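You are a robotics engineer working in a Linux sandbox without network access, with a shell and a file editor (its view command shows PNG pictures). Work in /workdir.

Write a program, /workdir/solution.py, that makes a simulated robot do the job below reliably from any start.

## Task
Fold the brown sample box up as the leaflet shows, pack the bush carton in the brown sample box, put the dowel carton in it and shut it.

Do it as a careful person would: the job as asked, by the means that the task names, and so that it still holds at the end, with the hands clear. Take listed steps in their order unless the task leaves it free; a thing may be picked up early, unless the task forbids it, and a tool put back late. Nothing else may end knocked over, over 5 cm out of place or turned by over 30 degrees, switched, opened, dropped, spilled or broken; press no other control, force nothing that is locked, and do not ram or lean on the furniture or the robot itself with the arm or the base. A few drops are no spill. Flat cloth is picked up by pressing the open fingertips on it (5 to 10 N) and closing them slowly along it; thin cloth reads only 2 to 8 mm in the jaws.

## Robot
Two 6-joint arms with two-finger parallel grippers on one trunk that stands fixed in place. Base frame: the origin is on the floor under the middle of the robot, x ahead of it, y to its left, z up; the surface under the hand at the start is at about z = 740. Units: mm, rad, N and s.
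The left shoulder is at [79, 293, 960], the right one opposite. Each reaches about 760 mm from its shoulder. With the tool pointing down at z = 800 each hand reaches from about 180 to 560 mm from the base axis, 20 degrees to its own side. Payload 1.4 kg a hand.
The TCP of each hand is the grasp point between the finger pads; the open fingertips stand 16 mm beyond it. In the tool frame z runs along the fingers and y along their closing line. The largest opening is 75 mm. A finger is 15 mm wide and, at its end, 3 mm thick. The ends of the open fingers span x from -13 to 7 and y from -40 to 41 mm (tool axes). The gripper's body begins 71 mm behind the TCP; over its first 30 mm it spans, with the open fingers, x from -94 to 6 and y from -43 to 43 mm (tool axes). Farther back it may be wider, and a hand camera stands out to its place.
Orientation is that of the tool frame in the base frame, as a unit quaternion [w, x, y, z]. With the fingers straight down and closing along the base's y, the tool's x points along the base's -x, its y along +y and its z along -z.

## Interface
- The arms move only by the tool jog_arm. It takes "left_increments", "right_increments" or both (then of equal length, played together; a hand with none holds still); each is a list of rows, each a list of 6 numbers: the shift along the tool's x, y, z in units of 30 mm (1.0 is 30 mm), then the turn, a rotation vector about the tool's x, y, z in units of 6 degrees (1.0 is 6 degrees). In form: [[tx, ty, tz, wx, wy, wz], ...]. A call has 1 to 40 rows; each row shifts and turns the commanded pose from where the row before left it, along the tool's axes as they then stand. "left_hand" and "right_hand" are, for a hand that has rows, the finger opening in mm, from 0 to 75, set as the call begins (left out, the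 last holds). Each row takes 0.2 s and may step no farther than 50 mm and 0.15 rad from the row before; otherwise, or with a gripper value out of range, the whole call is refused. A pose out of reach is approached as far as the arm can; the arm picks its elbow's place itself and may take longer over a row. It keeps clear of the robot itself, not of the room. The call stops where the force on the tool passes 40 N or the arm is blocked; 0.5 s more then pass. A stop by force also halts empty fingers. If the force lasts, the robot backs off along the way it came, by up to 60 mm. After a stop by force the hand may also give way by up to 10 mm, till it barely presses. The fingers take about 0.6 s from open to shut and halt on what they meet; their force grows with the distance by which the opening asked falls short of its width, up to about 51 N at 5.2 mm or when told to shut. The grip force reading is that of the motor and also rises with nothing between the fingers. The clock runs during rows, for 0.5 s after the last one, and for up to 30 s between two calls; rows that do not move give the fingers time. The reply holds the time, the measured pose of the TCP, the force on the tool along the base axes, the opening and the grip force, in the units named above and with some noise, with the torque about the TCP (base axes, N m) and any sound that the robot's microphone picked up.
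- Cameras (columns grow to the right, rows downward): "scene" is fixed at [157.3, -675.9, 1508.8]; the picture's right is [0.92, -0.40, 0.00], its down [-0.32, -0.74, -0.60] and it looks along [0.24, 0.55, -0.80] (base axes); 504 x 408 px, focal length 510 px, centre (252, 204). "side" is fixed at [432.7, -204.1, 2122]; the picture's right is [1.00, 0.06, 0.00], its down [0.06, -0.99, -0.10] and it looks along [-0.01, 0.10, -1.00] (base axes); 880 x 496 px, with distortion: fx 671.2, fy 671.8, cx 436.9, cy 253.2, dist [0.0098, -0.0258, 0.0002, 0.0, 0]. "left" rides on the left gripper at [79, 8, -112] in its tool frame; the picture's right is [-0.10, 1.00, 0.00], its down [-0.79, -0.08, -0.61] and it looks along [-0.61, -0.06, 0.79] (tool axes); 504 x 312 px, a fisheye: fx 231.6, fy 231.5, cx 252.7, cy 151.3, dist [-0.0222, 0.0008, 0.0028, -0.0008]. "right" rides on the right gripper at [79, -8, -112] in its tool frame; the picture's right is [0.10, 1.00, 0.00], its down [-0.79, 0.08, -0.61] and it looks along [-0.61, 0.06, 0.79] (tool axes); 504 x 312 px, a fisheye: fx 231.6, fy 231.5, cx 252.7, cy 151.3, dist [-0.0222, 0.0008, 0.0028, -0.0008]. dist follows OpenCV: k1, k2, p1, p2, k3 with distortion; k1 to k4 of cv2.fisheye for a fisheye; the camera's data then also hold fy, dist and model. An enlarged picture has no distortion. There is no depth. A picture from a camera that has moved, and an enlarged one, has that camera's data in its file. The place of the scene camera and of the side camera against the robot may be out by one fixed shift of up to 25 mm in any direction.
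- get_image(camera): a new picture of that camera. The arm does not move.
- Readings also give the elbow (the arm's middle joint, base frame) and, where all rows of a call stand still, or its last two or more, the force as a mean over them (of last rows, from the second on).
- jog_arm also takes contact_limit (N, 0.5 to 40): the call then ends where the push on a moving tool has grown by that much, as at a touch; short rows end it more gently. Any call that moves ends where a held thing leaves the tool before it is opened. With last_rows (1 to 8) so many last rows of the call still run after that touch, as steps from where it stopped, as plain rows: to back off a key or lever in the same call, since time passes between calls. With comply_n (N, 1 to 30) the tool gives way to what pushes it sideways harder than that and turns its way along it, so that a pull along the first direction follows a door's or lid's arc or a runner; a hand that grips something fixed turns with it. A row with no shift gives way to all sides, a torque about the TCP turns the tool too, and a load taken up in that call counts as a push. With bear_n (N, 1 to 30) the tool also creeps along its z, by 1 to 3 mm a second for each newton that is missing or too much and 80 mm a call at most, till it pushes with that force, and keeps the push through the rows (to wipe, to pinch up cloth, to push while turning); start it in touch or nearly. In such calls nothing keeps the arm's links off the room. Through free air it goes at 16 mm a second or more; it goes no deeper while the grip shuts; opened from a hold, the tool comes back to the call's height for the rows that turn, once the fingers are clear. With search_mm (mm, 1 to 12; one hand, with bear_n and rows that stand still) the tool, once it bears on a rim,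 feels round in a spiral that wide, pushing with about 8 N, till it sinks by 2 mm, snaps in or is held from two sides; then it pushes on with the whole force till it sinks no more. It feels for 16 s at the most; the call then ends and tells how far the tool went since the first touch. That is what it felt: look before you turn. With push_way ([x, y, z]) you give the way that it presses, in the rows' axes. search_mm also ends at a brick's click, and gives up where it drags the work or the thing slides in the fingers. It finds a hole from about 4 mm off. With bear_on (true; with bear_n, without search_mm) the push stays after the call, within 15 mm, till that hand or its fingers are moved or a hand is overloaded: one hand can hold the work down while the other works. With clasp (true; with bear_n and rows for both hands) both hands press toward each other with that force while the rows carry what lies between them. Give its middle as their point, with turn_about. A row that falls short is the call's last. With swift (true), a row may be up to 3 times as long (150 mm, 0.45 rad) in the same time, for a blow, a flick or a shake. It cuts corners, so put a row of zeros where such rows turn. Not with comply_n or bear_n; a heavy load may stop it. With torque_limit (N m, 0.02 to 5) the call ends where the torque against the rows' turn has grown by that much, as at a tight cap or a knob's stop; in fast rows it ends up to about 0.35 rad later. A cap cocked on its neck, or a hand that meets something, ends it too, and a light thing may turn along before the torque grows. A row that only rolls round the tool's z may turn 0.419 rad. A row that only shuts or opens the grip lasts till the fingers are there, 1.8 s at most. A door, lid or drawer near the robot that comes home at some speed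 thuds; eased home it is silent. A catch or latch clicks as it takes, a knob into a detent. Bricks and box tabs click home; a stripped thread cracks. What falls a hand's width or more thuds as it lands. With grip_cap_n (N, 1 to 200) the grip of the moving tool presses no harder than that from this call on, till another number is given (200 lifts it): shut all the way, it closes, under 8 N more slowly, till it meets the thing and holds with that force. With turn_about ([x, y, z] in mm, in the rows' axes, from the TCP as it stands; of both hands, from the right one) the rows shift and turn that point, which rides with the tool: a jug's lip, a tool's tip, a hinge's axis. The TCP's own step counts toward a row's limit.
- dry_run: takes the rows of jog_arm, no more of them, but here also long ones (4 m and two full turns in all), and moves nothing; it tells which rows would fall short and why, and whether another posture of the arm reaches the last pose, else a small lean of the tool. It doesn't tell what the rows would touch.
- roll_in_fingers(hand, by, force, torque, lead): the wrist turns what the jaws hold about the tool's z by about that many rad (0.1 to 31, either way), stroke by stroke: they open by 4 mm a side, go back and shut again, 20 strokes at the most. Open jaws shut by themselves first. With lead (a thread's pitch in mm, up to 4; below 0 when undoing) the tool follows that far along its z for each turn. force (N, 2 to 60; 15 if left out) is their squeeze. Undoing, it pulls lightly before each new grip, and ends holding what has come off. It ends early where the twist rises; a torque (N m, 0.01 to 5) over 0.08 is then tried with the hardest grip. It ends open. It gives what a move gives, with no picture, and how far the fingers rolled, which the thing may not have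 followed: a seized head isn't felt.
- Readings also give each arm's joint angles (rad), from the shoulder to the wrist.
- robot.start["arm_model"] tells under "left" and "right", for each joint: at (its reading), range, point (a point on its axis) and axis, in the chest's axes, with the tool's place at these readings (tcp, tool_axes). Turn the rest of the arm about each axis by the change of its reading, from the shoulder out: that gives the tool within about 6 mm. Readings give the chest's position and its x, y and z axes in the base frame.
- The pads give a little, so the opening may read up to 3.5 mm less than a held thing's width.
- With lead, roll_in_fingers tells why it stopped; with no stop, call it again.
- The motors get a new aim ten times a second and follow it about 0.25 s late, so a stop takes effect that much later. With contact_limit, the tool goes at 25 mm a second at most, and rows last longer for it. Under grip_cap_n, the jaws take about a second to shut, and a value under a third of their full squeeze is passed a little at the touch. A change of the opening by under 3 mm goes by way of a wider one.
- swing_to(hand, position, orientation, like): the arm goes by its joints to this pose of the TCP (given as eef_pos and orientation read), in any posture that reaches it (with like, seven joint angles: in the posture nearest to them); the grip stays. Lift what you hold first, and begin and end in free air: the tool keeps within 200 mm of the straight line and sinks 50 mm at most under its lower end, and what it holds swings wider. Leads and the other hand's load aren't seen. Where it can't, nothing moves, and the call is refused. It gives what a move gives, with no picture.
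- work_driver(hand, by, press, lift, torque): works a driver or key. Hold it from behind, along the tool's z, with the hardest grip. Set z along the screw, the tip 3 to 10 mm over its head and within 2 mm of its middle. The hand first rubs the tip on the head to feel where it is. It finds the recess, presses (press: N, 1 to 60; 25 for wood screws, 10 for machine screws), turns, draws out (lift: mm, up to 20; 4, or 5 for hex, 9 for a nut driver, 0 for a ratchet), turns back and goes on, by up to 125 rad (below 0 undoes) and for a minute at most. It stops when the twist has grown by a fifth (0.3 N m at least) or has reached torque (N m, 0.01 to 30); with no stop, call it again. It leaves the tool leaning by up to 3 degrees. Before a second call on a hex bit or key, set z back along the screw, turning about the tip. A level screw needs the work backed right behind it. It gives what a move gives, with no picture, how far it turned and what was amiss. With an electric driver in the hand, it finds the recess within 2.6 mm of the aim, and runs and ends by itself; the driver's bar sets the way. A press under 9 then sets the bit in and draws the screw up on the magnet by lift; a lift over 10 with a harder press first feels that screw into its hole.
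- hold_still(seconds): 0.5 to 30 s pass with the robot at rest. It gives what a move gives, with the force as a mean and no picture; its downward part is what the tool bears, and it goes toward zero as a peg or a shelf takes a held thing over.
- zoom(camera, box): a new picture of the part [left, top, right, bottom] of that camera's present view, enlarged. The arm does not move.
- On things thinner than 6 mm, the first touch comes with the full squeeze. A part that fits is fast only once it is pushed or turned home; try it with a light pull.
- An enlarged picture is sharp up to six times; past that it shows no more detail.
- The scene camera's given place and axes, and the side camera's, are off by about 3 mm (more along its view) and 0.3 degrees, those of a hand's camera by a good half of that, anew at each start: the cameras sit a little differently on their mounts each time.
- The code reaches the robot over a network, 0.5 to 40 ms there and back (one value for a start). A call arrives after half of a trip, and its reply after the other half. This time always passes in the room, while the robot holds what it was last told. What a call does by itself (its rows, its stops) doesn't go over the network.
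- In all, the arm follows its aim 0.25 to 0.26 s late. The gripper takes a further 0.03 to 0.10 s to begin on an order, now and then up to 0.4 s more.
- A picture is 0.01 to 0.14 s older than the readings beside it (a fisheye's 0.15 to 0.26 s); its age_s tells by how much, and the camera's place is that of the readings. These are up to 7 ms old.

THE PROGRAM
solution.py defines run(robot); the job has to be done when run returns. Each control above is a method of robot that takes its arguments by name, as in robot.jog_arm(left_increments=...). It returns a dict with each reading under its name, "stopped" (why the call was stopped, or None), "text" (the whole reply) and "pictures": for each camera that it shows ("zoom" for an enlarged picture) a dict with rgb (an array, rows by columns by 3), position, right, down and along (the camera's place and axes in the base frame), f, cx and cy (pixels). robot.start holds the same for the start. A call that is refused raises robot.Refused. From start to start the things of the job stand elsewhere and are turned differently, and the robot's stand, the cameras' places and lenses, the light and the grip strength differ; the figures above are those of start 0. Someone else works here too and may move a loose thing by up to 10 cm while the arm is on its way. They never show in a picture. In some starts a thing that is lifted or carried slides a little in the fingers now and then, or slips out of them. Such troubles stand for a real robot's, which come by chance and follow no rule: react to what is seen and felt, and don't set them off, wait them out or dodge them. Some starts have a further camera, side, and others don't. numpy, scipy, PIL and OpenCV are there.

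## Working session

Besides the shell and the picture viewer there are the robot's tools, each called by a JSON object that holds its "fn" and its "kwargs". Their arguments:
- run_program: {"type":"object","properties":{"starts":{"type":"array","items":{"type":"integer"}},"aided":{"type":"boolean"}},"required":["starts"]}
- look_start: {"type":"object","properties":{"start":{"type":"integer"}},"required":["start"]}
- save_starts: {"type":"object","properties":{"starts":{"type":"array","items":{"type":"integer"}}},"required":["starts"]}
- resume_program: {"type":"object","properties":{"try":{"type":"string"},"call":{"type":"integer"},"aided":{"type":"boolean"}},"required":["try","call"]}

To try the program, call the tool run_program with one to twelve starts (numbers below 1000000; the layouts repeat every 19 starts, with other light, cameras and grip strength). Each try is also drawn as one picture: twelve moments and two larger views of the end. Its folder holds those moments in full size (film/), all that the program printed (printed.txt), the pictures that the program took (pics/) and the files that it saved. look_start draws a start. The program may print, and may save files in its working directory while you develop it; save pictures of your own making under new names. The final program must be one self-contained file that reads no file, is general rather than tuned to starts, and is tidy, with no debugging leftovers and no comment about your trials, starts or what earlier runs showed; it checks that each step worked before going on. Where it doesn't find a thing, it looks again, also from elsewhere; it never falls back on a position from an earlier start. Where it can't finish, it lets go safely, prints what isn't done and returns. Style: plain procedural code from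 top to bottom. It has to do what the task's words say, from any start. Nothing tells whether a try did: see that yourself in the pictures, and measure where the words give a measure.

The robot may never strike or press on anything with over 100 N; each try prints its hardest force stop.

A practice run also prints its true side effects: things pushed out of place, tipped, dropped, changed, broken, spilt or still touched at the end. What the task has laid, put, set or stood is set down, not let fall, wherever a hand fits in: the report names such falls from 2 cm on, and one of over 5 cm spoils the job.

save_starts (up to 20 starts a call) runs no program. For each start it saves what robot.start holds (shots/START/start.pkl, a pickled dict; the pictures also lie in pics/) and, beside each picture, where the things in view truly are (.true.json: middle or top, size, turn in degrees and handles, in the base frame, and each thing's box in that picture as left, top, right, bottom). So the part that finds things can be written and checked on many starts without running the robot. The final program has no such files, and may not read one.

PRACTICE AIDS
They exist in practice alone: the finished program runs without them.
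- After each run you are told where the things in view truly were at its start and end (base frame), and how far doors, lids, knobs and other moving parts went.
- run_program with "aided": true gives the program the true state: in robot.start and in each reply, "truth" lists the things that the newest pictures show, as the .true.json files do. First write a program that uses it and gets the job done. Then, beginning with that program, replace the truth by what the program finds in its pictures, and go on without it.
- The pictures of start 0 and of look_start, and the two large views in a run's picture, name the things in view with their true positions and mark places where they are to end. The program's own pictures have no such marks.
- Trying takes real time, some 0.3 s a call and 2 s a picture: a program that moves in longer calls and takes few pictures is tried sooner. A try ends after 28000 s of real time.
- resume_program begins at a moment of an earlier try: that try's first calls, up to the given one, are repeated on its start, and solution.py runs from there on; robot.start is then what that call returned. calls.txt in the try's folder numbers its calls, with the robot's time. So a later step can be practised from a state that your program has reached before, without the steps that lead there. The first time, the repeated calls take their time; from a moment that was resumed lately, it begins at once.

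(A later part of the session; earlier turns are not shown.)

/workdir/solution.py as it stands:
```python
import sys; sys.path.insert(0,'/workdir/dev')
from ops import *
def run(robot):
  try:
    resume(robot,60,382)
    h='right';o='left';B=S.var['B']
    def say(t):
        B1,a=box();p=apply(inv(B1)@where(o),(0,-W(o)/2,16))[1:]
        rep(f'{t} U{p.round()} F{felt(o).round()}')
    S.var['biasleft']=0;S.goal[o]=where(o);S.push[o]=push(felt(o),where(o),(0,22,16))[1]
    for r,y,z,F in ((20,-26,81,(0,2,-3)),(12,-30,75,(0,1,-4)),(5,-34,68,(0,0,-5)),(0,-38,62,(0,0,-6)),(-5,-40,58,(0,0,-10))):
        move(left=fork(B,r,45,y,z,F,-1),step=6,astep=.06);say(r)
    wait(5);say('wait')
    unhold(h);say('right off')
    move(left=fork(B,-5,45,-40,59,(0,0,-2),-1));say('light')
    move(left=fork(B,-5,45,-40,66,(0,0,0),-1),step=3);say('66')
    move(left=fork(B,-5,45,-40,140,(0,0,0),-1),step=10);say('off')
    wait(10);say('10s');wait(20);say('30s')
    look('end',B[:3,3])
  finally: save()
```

View /workdir/dev/v/a.png

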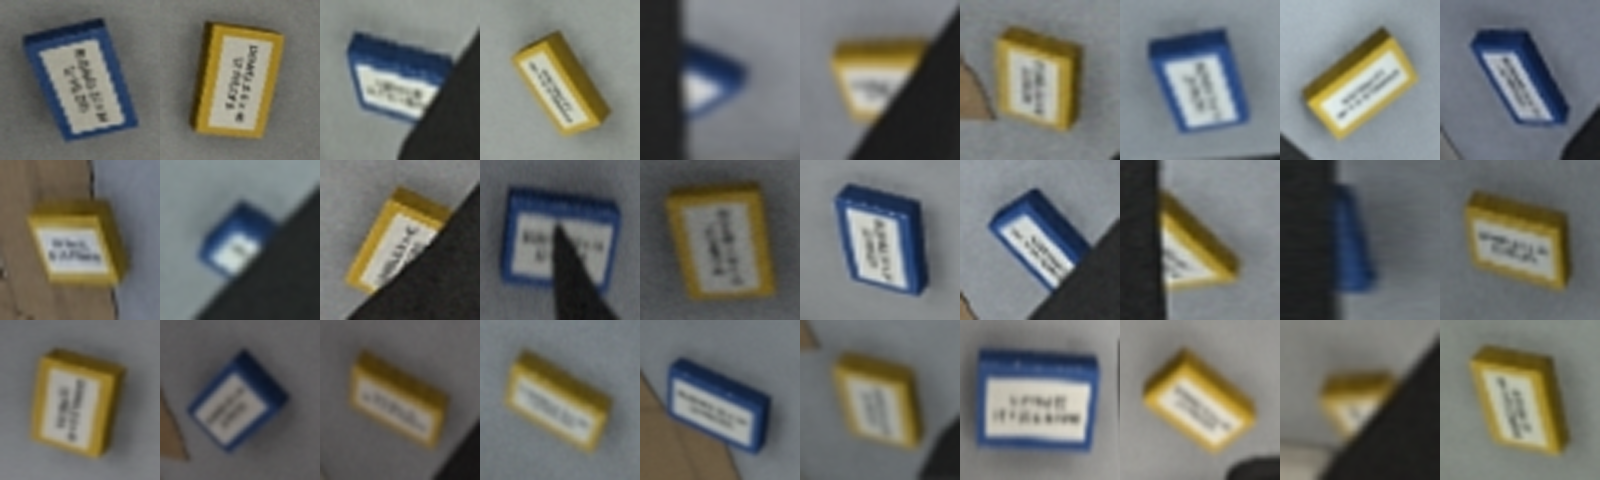

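```bash
cd /workdir
for r in 036 037 039 045 046; do echo "== $r"; sed -n '5,$p' runs/${r}_start0/solution.py; done; grep -v "^truly" runs/036_start0/printed.txt | grep -E "choose|let go|carried" | cut -c1-130; grep -v "^truly" runs/039_start0/printed.txt | grep -E "choose|let go|off|ear" | cut -c1-130;  grep -v "^truly" runs/045_start0/printed.txt | cut -c1-170; grep -v "^truly" runs/046_start0/printed.txt | cut -c1-170
```

```text
== 036
    resume(robot,26,45)
    crease_it('right','side-',-30,55.3,-1,carry=flat_pose(395,-20,np.radians(173)))
    crease_it('right','side+',40,55.3,1,top=53,over=55,pitch=25,carry=flat_pose(395,-20,np.radians(173)))
    move(right=raised(S.goal['right'],40))
    hold('left',apply(box()[0],(0,-115,2)),12)
    ear('right','bear+',10);ear('right','bear-',20)
    unhold('left')
    hold('right',apply(box()[0],(0,115,2)),12)
    ear('left','fear+',10);ear('left','fear-',20)
    unhold('right')
    move(**PARK)
    look('end',box()[0][:3,3],500)
  finally: save()
== 037
    resume(robot,36,106)
    move(right=raised(S.goal['right'],40))
    hold('left',apply(box()[0],(0,-170,2)),12,35)
    ear('right','bear+');ear('right','bear-')
    unhold('left')
    hold('right',apply(box()[0],(0,220,2)),12,25)
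    ear('left','fear+');ear('left','fear-')
    unhold('right')
    move(**PARK)
    look('end',box()[0][:3,3],400)
  finally: save()
== 039
    resume(robot,37,128)
    move(right=PARK['right'])
    A=carton('bush carton');shift_carton('left',A,flat_pose(480,290,0))
    h='left';S.var['n']='inner'
    top,pitch,along,s=pick_pass(h,'inner',(0,25,-25),53.7)
    for k in range(3):
        B,ang=box()
        if ang['inner']+ang['top']>20: break
        crease_pass(h,crease(B,'inner',along,ang),53.7,s,0,top,pitch=pitch)
    hold('right',apply(box()[0],(0,220,2)),12,25)
    ear('left','fear+');ear('left','fear-')
    unhold('right')
    B,ang=box();C=crease(B,'front')
    move(left=jaw(C,s,0,-35,0,140,70),grip={h:0})
    D=crease(B,'back')
    k=choose('right',lambda s:[jaw(D,s,0,-30,0,-50,2,14)],[(1,),(-1,)])[0]
    move(right=jaw(D,k,0,-30,0,-50,90),grip={'right':0})
    move(right=[jaw(D,k,0,-30,0,-50,8),jaw(D,k,0,-30,0,-50,2,14)],step=20)
    def P(s,pitch,*v): return jaw(C,s,pitch,*v)
    up=[(-35,0,135,6),(-35,0,95,6),(-35,0,80,35),(-25,0,50,70),(-10,0,10,85),(0,0,-25,80),(0,0,-35,68)]
    s,pitch=choose(h,lambda *v:[P(*v,*p) for p in up]+[P(*v,0,48,-33,15)],[(s,p) for p in (0,15,-15) for s in (1,-1)])
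    for p in up:
        move(left=P(s,pitch,*p),step=12);rep(str(p))
    move(left=P(s,pitch,0,48,-35,68),grip={h:48},step=8);rep('open')
    look('over',apply(B,(0,-70,40)),260)
    for p in ((0,48,-35,55),(0,48,-36,40),(0,38,-30,28),(0,26,-20,20),(0,16,-12,18),(0,8,-8,18)):
        move(left=P(s,pitch,*p),grip={h:p[1]},step=6,still=1);rep(str(p))
    move(left=P(s,pitch,0,10,-8.5,18),grip={h:0},still=4);rep('shut')
    move(left=P(s,pitch,0,10,-8.5,18),grip={h:30},still=2);rep('open')
    move(left=P(s,pitch,0,10,-8.5,100));rep('up')
    unhold('right')
    move(**PARK)
    look('end',box()[0][:3,3],300)
  finally: save()
== 045
    resume(robot,39,178)
    front_roll('left','right')
    move(left=PARK['left'],right=tool((200,-560,960),x=(-1,1.5,0)))
    look('end',apply(box()[0],(0,-30,35)),280)
  finally: save()
== 046
    resume(robot,45,191)
    h='left';o='right';pitch=-22
    B,ang=box();C=crease(B,'front',48);s=1
    def P(r,w,a,z,N=0): return jaw(C,s,pitch,r,w,a,z,N)
    def Q(z,N,r=0): return push((0,0,-N),P(r,10,-8.5,z)[0],(-90,0,-71))
    def say(t):
        a=box()[1];print(S.n,t,apply(inv(C)@where(h),(-8,-s*S.r[h+'_width']/2,16))[::2].round(),f"F{np.linalg.norm(S.r[h+'_force']):.0f} G{S.r[h+'_gripper_force']:.0f} w{S.r[h+'_width']}",[a[n] for n in ('side+','front','top','inner')])
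    move(**{h:Q(15,0)},grip={h:7.5},still=3);say('loose')
    for N in (10,20):
        move(**{h:Q(15,N)},still=2);say(N)
    wait(3);say('wait')
    for r in (4,-3,6,-3,0):
        move(**{h:Q(15,20,r)},still=2,astep=.05);say(f'roll{r}')
    move(**{h:Q(15,0)},grip={h:16},still=2);say('loose')
    move(**{h:P(0,40,-25,14)},grip={h:40},still=2);say('open')
  finally: save()
54 let go [345.6 -63.8] 183.2 side-:5 w 0.0 69.5
63 let go [344.9 -64.3] 183.7 side-:28 w 0.0 69.5
70 let go [343.1 -66.1] 184.9 side-:48 w 0.0 69.5
77 carried [392.  -20.2] 173.4 z749.0 tilt3 side-:87 w 0.0 2.6
79 let go [392.3 -20.5] 173.4 side-:82 w 0.0 45.2
89 let go [390.8 -20.5] 173.5 side+:28 side-:82 w 0.0 70.5
96 let go [391.2 -20.9] 173.5 side+:47 side-:82 w 0.0 70.2
103 carried [396.  -17.9] 172.5 side+:89 side-:82 w 0.0 2.6
105 let go [396.  -17.9] 172.5 side+:83 side-:82 w 0.0 45.1
choose left ((82, 'joint3'), (-1, 0))
choose left ((28, 'joint3'), (55, 15, 0, 1))
145 let go [398.3 -21. ] 172.5 side+:83 side-:83 bear+:81 bear-:82 inner:16 w 70.3 19.8
157 let go [399.2 -20.4] 171.6 side+:83 side-:83 bear+:81 bear-:82 inner:37 w 69.9 19.8
choose left ((83, 'body'), (-1, 0))
163 fear+ [394.4 -18.1] 172.9 side+:86 side-:83? fear+:87 bear+:81 bear-:82? inner:37 w 3.9 0.0
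164 fear+ [394.4 -18.1] 172.9 side+:86 side-:83? fear+:137 bear+:81 bear-:82 inner:37 w 4.0 0.0
168 off [394.4 -18.1] 172.9 side+:83 side-:83? fear+:80 bear+:81 bear-:82 inner:37 w 20.5 0.0
choose left ((51, 'joint3'), (1, 20))
172 fear- [395.1 -18.1] 172.5 side+:83? side-:85 fear+:80 fear-:88 bear+:81? bear-:82 inner:37 w 3.5 0.0
173 fear- [395.1 -18.1] 172.5 side+:83? side-:84 fear+:80 fear-:138 bear+:81? bear-:82 inner:37 w 3.4 0.0
177 off [395.1 -18.1] 172.5 side+:83? side-:83 fear+:80 fear-:81 bear+:81 bear-:82? inner:37 w 20.2 0.0
choose right ((66, 'body'), (-1,))
choose left ((24, 'other'), (1, 0))
182 (-35, 0, 135, 6) [395.2 -18.2] 172.9 side+:83 side-:81 fear+:80 fear-:81 bear+:81 bear-:61 inner:37 w 0.0 0.0
183 (-35, 0, 95, 6) [395.2 -18.2] 172.9 side+:83 side-:81 fear+:80 fear-:81 bear+:81 bear-:61 inner:37 w 0.0 0.0
184 (-35, 0, 80, 35) [395.2 -18.2] 172.9 side+:83 side-:81 fear+:80 fear-:81 bear+:81 bear-:61 front:7 top:3 inner:44 w 0.0 0.0
185 (-25, 0, 50, 70) [395.2 -18.2] 172.9 side+:83 side-:81 fear+:80 fear-:81 bear+:81 bear-:60 front:24 top:6 inner:51 w 0.0 0.0
186 (-10, 0, 10, 85) [395.2 -18.2] 172.9 side+:82 side-:81 fear+:81 fear-:81 bear+:81 bear-:60 front:52 top:8 inner:57 w 0.0 0.0
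187 (0, 0, -25, 80) [395.2 -18.2] 172.9 side+:80 side-:81 fear+:86 fear-:86 bear+:81 bear-:60 front:75 top:9 inner:62 w 0.0 0.0
188 (0, 0, -35, 68) [395.2 -18.2] 172.9 side+:80 side-:81 fear+:88 fear-:88 bear+:81 bear-:60 front:82 top:10 inner:68 w 0.0 0.0
189 open [395.2 -18.2] 172.9 side+:80 side-:81 fear+:89 fear-:89 bear+:81 bear-:60 front:87 top:11 inner:73 w 47.7 0.0
190 over {'inner': 72.8, 'top': 11.2, 'front': 86.8, 'bear-': 59.7, 'fear+': 88.9, 'bear+': 81.0, 'fear-': 88.9, 'side-': 80.7, 's
191 (0, 48, -35, 55) [395.2 -18.2] 172.9 side+:80 side-:81 fear+:89 fear-:89 bear+:81 bear-:60 front:86 top:11 inner:82 w 47.7 0.0
192 (0, 48, -36, 40) [395.2 -18.2] 172.9 side+:81 side-:81 fear+:90 fear-:89 bear+:81 bear-:60 front:87 top:11 inner:94 w 47.7 0.0
193 (0, 38, -30, 28) [395.2 -18.2] 172.9 side+:81 side-:81 fear+:91 fear-:91 bear+:81 bear-:58 front:90 top:10 inner:102 w 37.7 0.
194 (0, 26, -20, 20) [395.2 -18.2] 172.9 side+:82 side-:82 fear+:90 fear-:90 bear+:81 bear-:55 front:90 top:7 inner:111 w 29.0 0.0
195 (0, 16, -12, 18) [395.2 -18.2] 172.9 side+:82 side-:82 fear+:90 fear-:90 bear+:81 bear-:53 front:90 top:8 inner:114 w 24.7 0.0
196 (0, 8, -8, 18) [395.2 -18.2] 172.9 side+:83 side-:83 fear+:90 fear-:90 bear+:81 bear-:50 front:90 top:9 inner:118 w 21.1 0.0
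197 shut [395.2 -18.2] 172.9 side+:84 side-:84 fear+:90 fear-:90 bear+:81 bear-:48 front:90 top:10 inner:121 w 18.9 0.0
198 open [395.4 -18.2] 172.8 side+:84 side-:84 fear+:90 fear-:90 bear+:81 bear-:47 front:90 top:9 inner:121 w 29.6 0.0
199 up [395.4 -18.2] 172.8 side+:83 side-:84 fear+:82 fear-:82 bear+:81 bear-:47 front:51 inner:70 w 29.6 0.0
202 end {'inner': 69.4, 'top': 1.5, 'fear+': 81.7, 'front': 50.7, 'bear+': 81.0, 'bear-': 66.1, 'fear-': 81.5} [395.0, -18.0, 741.
182 swept[-37.  75.] F9 G38 [395.1 -18.2] 172.8 side+:80 side-:81 fear+:88 fear-:88 bear+:81 bear-:82 front:85 top:10 inner:67 w 0.0 0.0
  CLEAR 183 34 ('finger', 'finger', 0) 4
183 open[-47.  70.] F2 G0 [395.1 -18.2] 172.8 side+:80 side-:80 fear+:89 fear-:89 bear+:81 bear-:82 front:88 top:12 inner:71 w 71.8 0.0
184 down[-48.  50.] F3 G0 [395.1 -18.2] 172.8 side+:80 side-:80 fear+:89 fear-:89 bear+:81 bear-:82 front:88 top:12 inner:93 w 71.8 0.0
185 gather[-47.  48.] F5 G0 [395.1 -18.2] 172.8 side+:81 side-:80 fear+:91 fear-:90 bear+:81 bear-:82 front:90 top:10 inner:96 w 49.7 0.0
186 down[-45.  42.] F9 G0 [395.1 -18.2] 172.8 side+:81 side-:81 fear+:91 fear-:91 bear+:81 bear-:82 front:91 top:11 inner:102 w 49.7 0.0
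187 shut[-26.  41.] F12 G50 [395.1 -18.2] 172.8 side+:83 side-:82 fear+:90 fear-:90 bear+:81 bear-:82 front:90 top:11 inner:114 w 26.9 0.0
188 34[-33.  34.] F10 G2 [395.1 -18.2] 172.8 side+:84 side-:84 fear+:90 fear-:90 bear+:81 bear-:82 front:90 top:14 inner:115 w 34.1 0.0
189 shut[-20.  33.] F13 G44 [394.9 -18.2] 172.9 side+:85 side-:85 fear+:90 fear-:90 bear+:81 bear-:82 front:90 top:26 inner:118 w 21.6 0.0
190 30[-28.  22.] F8 G7 [395.1 -18.2] 172.8 side+:86 side-:86 fear+:90 fear-:90 bear+:81 bear-:82 front:90 top:24 inner:122 w 29.9 0.0
191 shut[-7. 21.] F3 G50 [394.9 -18.2] 172.9 side+:87 side-:87 fear+:90 fear-:90 bear+:81 bear-:82 front:91 top:55 inner:124 w 8.3 0.0
192 loose[-7. 21.] F10 G41 [395.1 -18.2] 172.8 side+:88 side-:88 fear+:90 fear-:90 bear+:81 bear-:82 front:91 top:53 inner:125 w 8.7 0.0
193 6[-10.  19.] F10 G6 [395.3 -18.1] 172.7 side+:88 side-:88 fear+:90 fear-:90 bear+:81 bear-:82 front:90 top:54 inner:120 w 11.8 0.0
194 12[-10.  17.] F15 G4 [395.3 -18.1] 172.7 side+:88 side-:88 fear+:90 fear-:90 bear+:81 bear-:82 front:90 top:55 inner:120 w 11.4 0.0
195 17[-9. 17.] F20 G2 [395.3 -18.1] 172.7 side+:88 side-:88 fear+:90 fear-:90 bear+:81 bear-:82 front:90 top:57 inner:119 w 11.3 0.0
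196 wait[-9. 17.] F20 G3 [395.2 -17.9] 172.9 side+:88 side-:88 fear+:90 fear-:90 bear+:81 bear-:82 front:90 top:60 inner:116 w 11.4 0.0
197 loose[-12.  20.] F4 G0 [395.2 -17.9] 172.9 side+:88 side-:88 fear+:90 fear-:90 bear+:81 bear-:82 front:90 top:64 inner:107 w 16.2 0.0
198 open[-45.  16.] F2 G0 [395.2 -17.9] 172.9 side+:86 side-:86 fear+:89 fear-:89 bear+:81 bear-:82 front:86 top:43 inner:90 w 60.3 0.0
199 up [395.2 -18.2] 172.9 side+:83 side-:83 fear+:82 fear-:82 bear+:81 bear-:82 front:51 top:35 inner:72 w 60.3 0.0
202 end {'top': 34.9, 'fear+': 81.9, 'inner': 72.4, 'front': 51.2, 'fear-': 81.7, 'side+': 83.2, 'side-': 82.9, 'bear+': 81.0} [395.0, -18.0, 741.0, 173.0, 0] l: e[ 0.1 -
192 loose [-7. 22.] F4 G15 w8.8 [87.6, 90.5, 57.8, 121.2]
193 10 [-8. 21.] F11 G15 w8.7 [87.8, 90.5, 59.5, 120.0]
194 20 [-8. 19.] F21 G15 w8.8 [87.9, 90.4, 60.4, 119.2]
195 wait [-8. 19.] F21 G15 w8.8 [88.0, 90.4, 60.7, 118.9]
196 roll4 [-8. 18.] F21 G17 w9.1 [88.1, 90.4, 65.2, 114.6]
197 roll-3 [-8. 18.] F22 G18 w9.4 [88.1, 90.2, 65.2, 114.6]
198 roll6 [-9. 17.] F23 G22 w10.1 [88.5, 90.5, 74.1, 106.1]
199 roll-3 [-8. 17.] F21 G18 w9.6 [88.5, 89.8, 74.1, 106.1]
200 roll0 [-9. 17.] F21 G18 w9.4 [88.6, 90.0, 76.3, 104.0]
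   [201] ['heard: click, click']
201 loose [-10.  17.] F1 G0 w16.2 [89.0, 89.6, 81.8, 97.4]
202 open [-23.  16.] F2 G0 w40.2 [89.0, 89.6, 81.2, 97.9]
```

```bash
cd /workdir; wc -l dev/*.py; cat dev/geo.py dev/kin.py
```

```text
   28 dev/cal1.py
   34 dev/cal2.py
   27 dev/coll.py
   10 dev/fric.py
   72 dev/geo.py
   30 dev/kin.py
  257 dev/lib.py
   13 dev/m.py
   43 dev/mock.py
  306 dev/ops.py
   16 dev/ortho0.py
   24 dev/reach.py
   13 dev/reach2.py
   16 dev/sheet.py
    8 dev/show.py
   20 dev/t_ear.py
   54 dev/vis0.py
   19 dev/viz.py
  990 total
import numpy as np, cv2
from scipy.spatial.transform import Rotation as Rot

def mirror(poly):
    return [(-x, y) for x, y in poly[::-1]]
def both(half):
    return half + mirror(half)
def flip(poly):
    return [(x, -y) for x, y in poly[::-1]]
SIDE = [(91.5, -73.8), (146.8, -73.8), (146.8, 73.8), (91.5, 73.8)]
EAR = [(94.6, 73.3), (144.8, 73.3), (144.8, 112.5), (135.0, 133.2), (94.6, 133.2)]
WING = [(87, 138.2), (93.5, 139.8), (100.5, 143.3), (109, 150), (117, 158.3), (126, 172.5), (134.2, 189.5), (134.2, 249.6), (87, 268.3)]
# name: parent, point on the crease, crease direction, outline
PANELS = {
    'base': (None, (0, 0), (1, 0), both([(91.5, -76.5), (91.5, 76.5)])),
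    'side+': ('base', (91.5, 0), (0, -1), SIDE),
    'side-': ('base', (-91.5, 0), (0, 1), mirror(SIDE)),
    'fear+': ('side+', (0, -73.3), (-1, 0), flip(EAR)),
    'fear-': ('side-', (0, -73.3), (-1, 0), mirror(flip(EAR))),
    'bear+': ('side+', (0, 73.3), (1, 0), EAR),
    'bear-': ('side-', (0, 73.3), (1, 0), mirror(EAR)),
    'front': ('base', (0, -76.5), (-1, 0), both([(92.8, -132.2), (92.8, -76.5)])),
    'top': ('front', (0, -131.5), (-1, 0), both([(88.7, -138.4), (88.7, -131.5)])),
    'inner': ('top', (0, -138.4), (-1, 0), both([(33, -192.1), (34.7, -195), (65.8, -195), (67.5, -192.1), (86, -192.1), (88.6, -138.4)])),
    'back': ('base', (0, 76.5), (1, 0), both([(91.5, 76.5), (91.5, 132.2)])),
    'lid': ('back', (0, 131.7), (1, 0), both([(87.7, 131.7), (87.7, 275)])),
    'wing+': ('lid', (87, 0), (0, -1), WING),
    'wing-': ('lid', (-87, 0), (0, 1), mirror(WING)),
    'flap': ('lid', (0, 274.8), (1, 0), both([(82.3, 274.8), (70.3, 321.5)])),
}
def pose(R=np.eye(3), p=(0, 0, 0)):
    T = np.eye(4); T[:3, :3] = R; T[:3, 3] = p
    return T
def rot(v):
    return cv2.Rodrigues(np.asarray(v, float))[0]
def rotvec(R):
    return Rot.from_matrix(R).as_rotvec()
def turn(axis, point, angle):
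    R = rot(np.asarray(axis, float) * angle)
    return pose(R, point - R @ np.asarray(point, float))
def inv(T):
    return pose(T[:3, :3].T, -T[:3, :3].T @ T[:3, 3])
def apply(T, P):
    return np.asarray(P, float) @ T[:3, :3].T + T[:3, 3]
def panel_frames(ang):
    F = {}
    for n, (par, pt, ax, _) in PANELS.items():
        F[n] = np.eye(4) if par is None else F[par] @ turn((*ax, 0), (*pt, 1.5), np.radians(ang.get(n, 0)))
    return F
def flat_pose(x, y, yaw, z=740):
    return pose(rot([0, 0, yaw]), (x, y, z))
def cam_pose(pic):
    R = np.array([pic['right'], pic['down'], pic['along']]).T
    u, _, vt = np.linalg.svd(R)
    return pose(u @ vt, pic['position'])
def pixels(pic, Pc):
    x, y, z = Pc[..., 0], Pc[..., 1], Pc[..., 2]
    model = pic.get('model')
    if model == 'fisheye':
        r = np.hypot(x, y) + 1e-9
        t = np.arctan2(r, z); k = pic['dist']
        s = t * (1 + t**2 * (k[0] + t**2 * (k[1] + t**2 * (k[2] + t**2 * k[3])))) / r
        a, b = x * s, y * s
    else:
        z = np.maximum(z, 1e-3)
        a, b = x / z, y / z
        if 'dist' in pic:
            k1, k2, p1, p2, k3 = pic['dist']
            r2 = np.minimum(a * a + b * b, 2.0)
            g = 1 + r2 * (k1 + r2 * (k2 + r2 * k3))
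            a, b = a * g + 2 * p1 * a * b + p2 * (r2 + 2 * a * a), b * g + p1 * (r2 + 2 * b * b) + 2 * p2 * a * b
    return np.stack([pic['cx'] - 0.5 + pic['f'] * a, pic['cy'] - 0.5 + pic.get('fy', pic['f']) * b], -1)
import numpy as np
from geo import *
J6=[0,1,3,4,5,6]
def arm_from(start,h):
    m=start['arm_model'][h]
    ax=np.array(m['axis'])[J6];ax/=np.linalg.norm(ax,axis=1)[:,None]
    u,_,vt=np.linalg.svd(np.array(m['tool_axes']).T)
    c=np.array([0,0,start['chest position'][2]])
    return dict(at=np.array(m['at'])[J6],range=np.array(m['range'])[J6],point=np.array(m['point'])[J6]+c,axis=ax,tool=pose(u@vt,m['tcp']+c))
def fk(A,q):
    T=np.eye(4);pts=[];axs=[];fr=[]
    for i in range(6):
        pts.append(apply(T,A['point'][i]));axs.append(T[:3,:3]@A['axis'][i])
        T=T@turn(A['axis'][i],A['point'][i],q[i]-A['at'][i]);fr.append(T)
    return T@A['tool'],np.array(pts),np.array(axs)
def jac(T,pts,axs): return np.c_[np.cross(axs,T[:3,3]-pts),axs].T
def ik(A,G,q,it=30):
    for _ in range(it):
        T,p,a=fk(A,q);Jm=jac(T,p,a);Jm[3:]*=200
        e=np.r_[G[:3,3]-T[:3,3],200*rotvec(G[:3,:3]@T[:3,:3].T)]
        if np.linalg.norm(e)<0.05: break
        d=np.linalg.solve(Jm.T@Jm+25*np.eye(6),Jm.T@e)
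        q=q+d*min(1,0.5/abs(d).max());q[:5]=np.clip(q[:5],*A['range'][:5].T);q[5]=(q[5]+np.pi)%(2*np.pi)-np.pi
    return q,np.linalg.norm(e)
def grav(T,pts,axs):
    com=np.array([(pts[1]+pts[2])/2,(pts[2]+pts[3])/2,(pts[3]+pts[4])/2,(pts[4]+pts[5])/2,apply(T,[-40,0,-90])])
    m=np.array([1.47,0.98,0.47,0.4,0.55]);tau=np.zeros(6)
    for i in range(1,6):
        tau[i]=np.cross((com[i-1:]-pts[i])/1000,np.outer(m[i-1:],[0,0,-9.81])).sum(0)@axs[i]
    return tau
```

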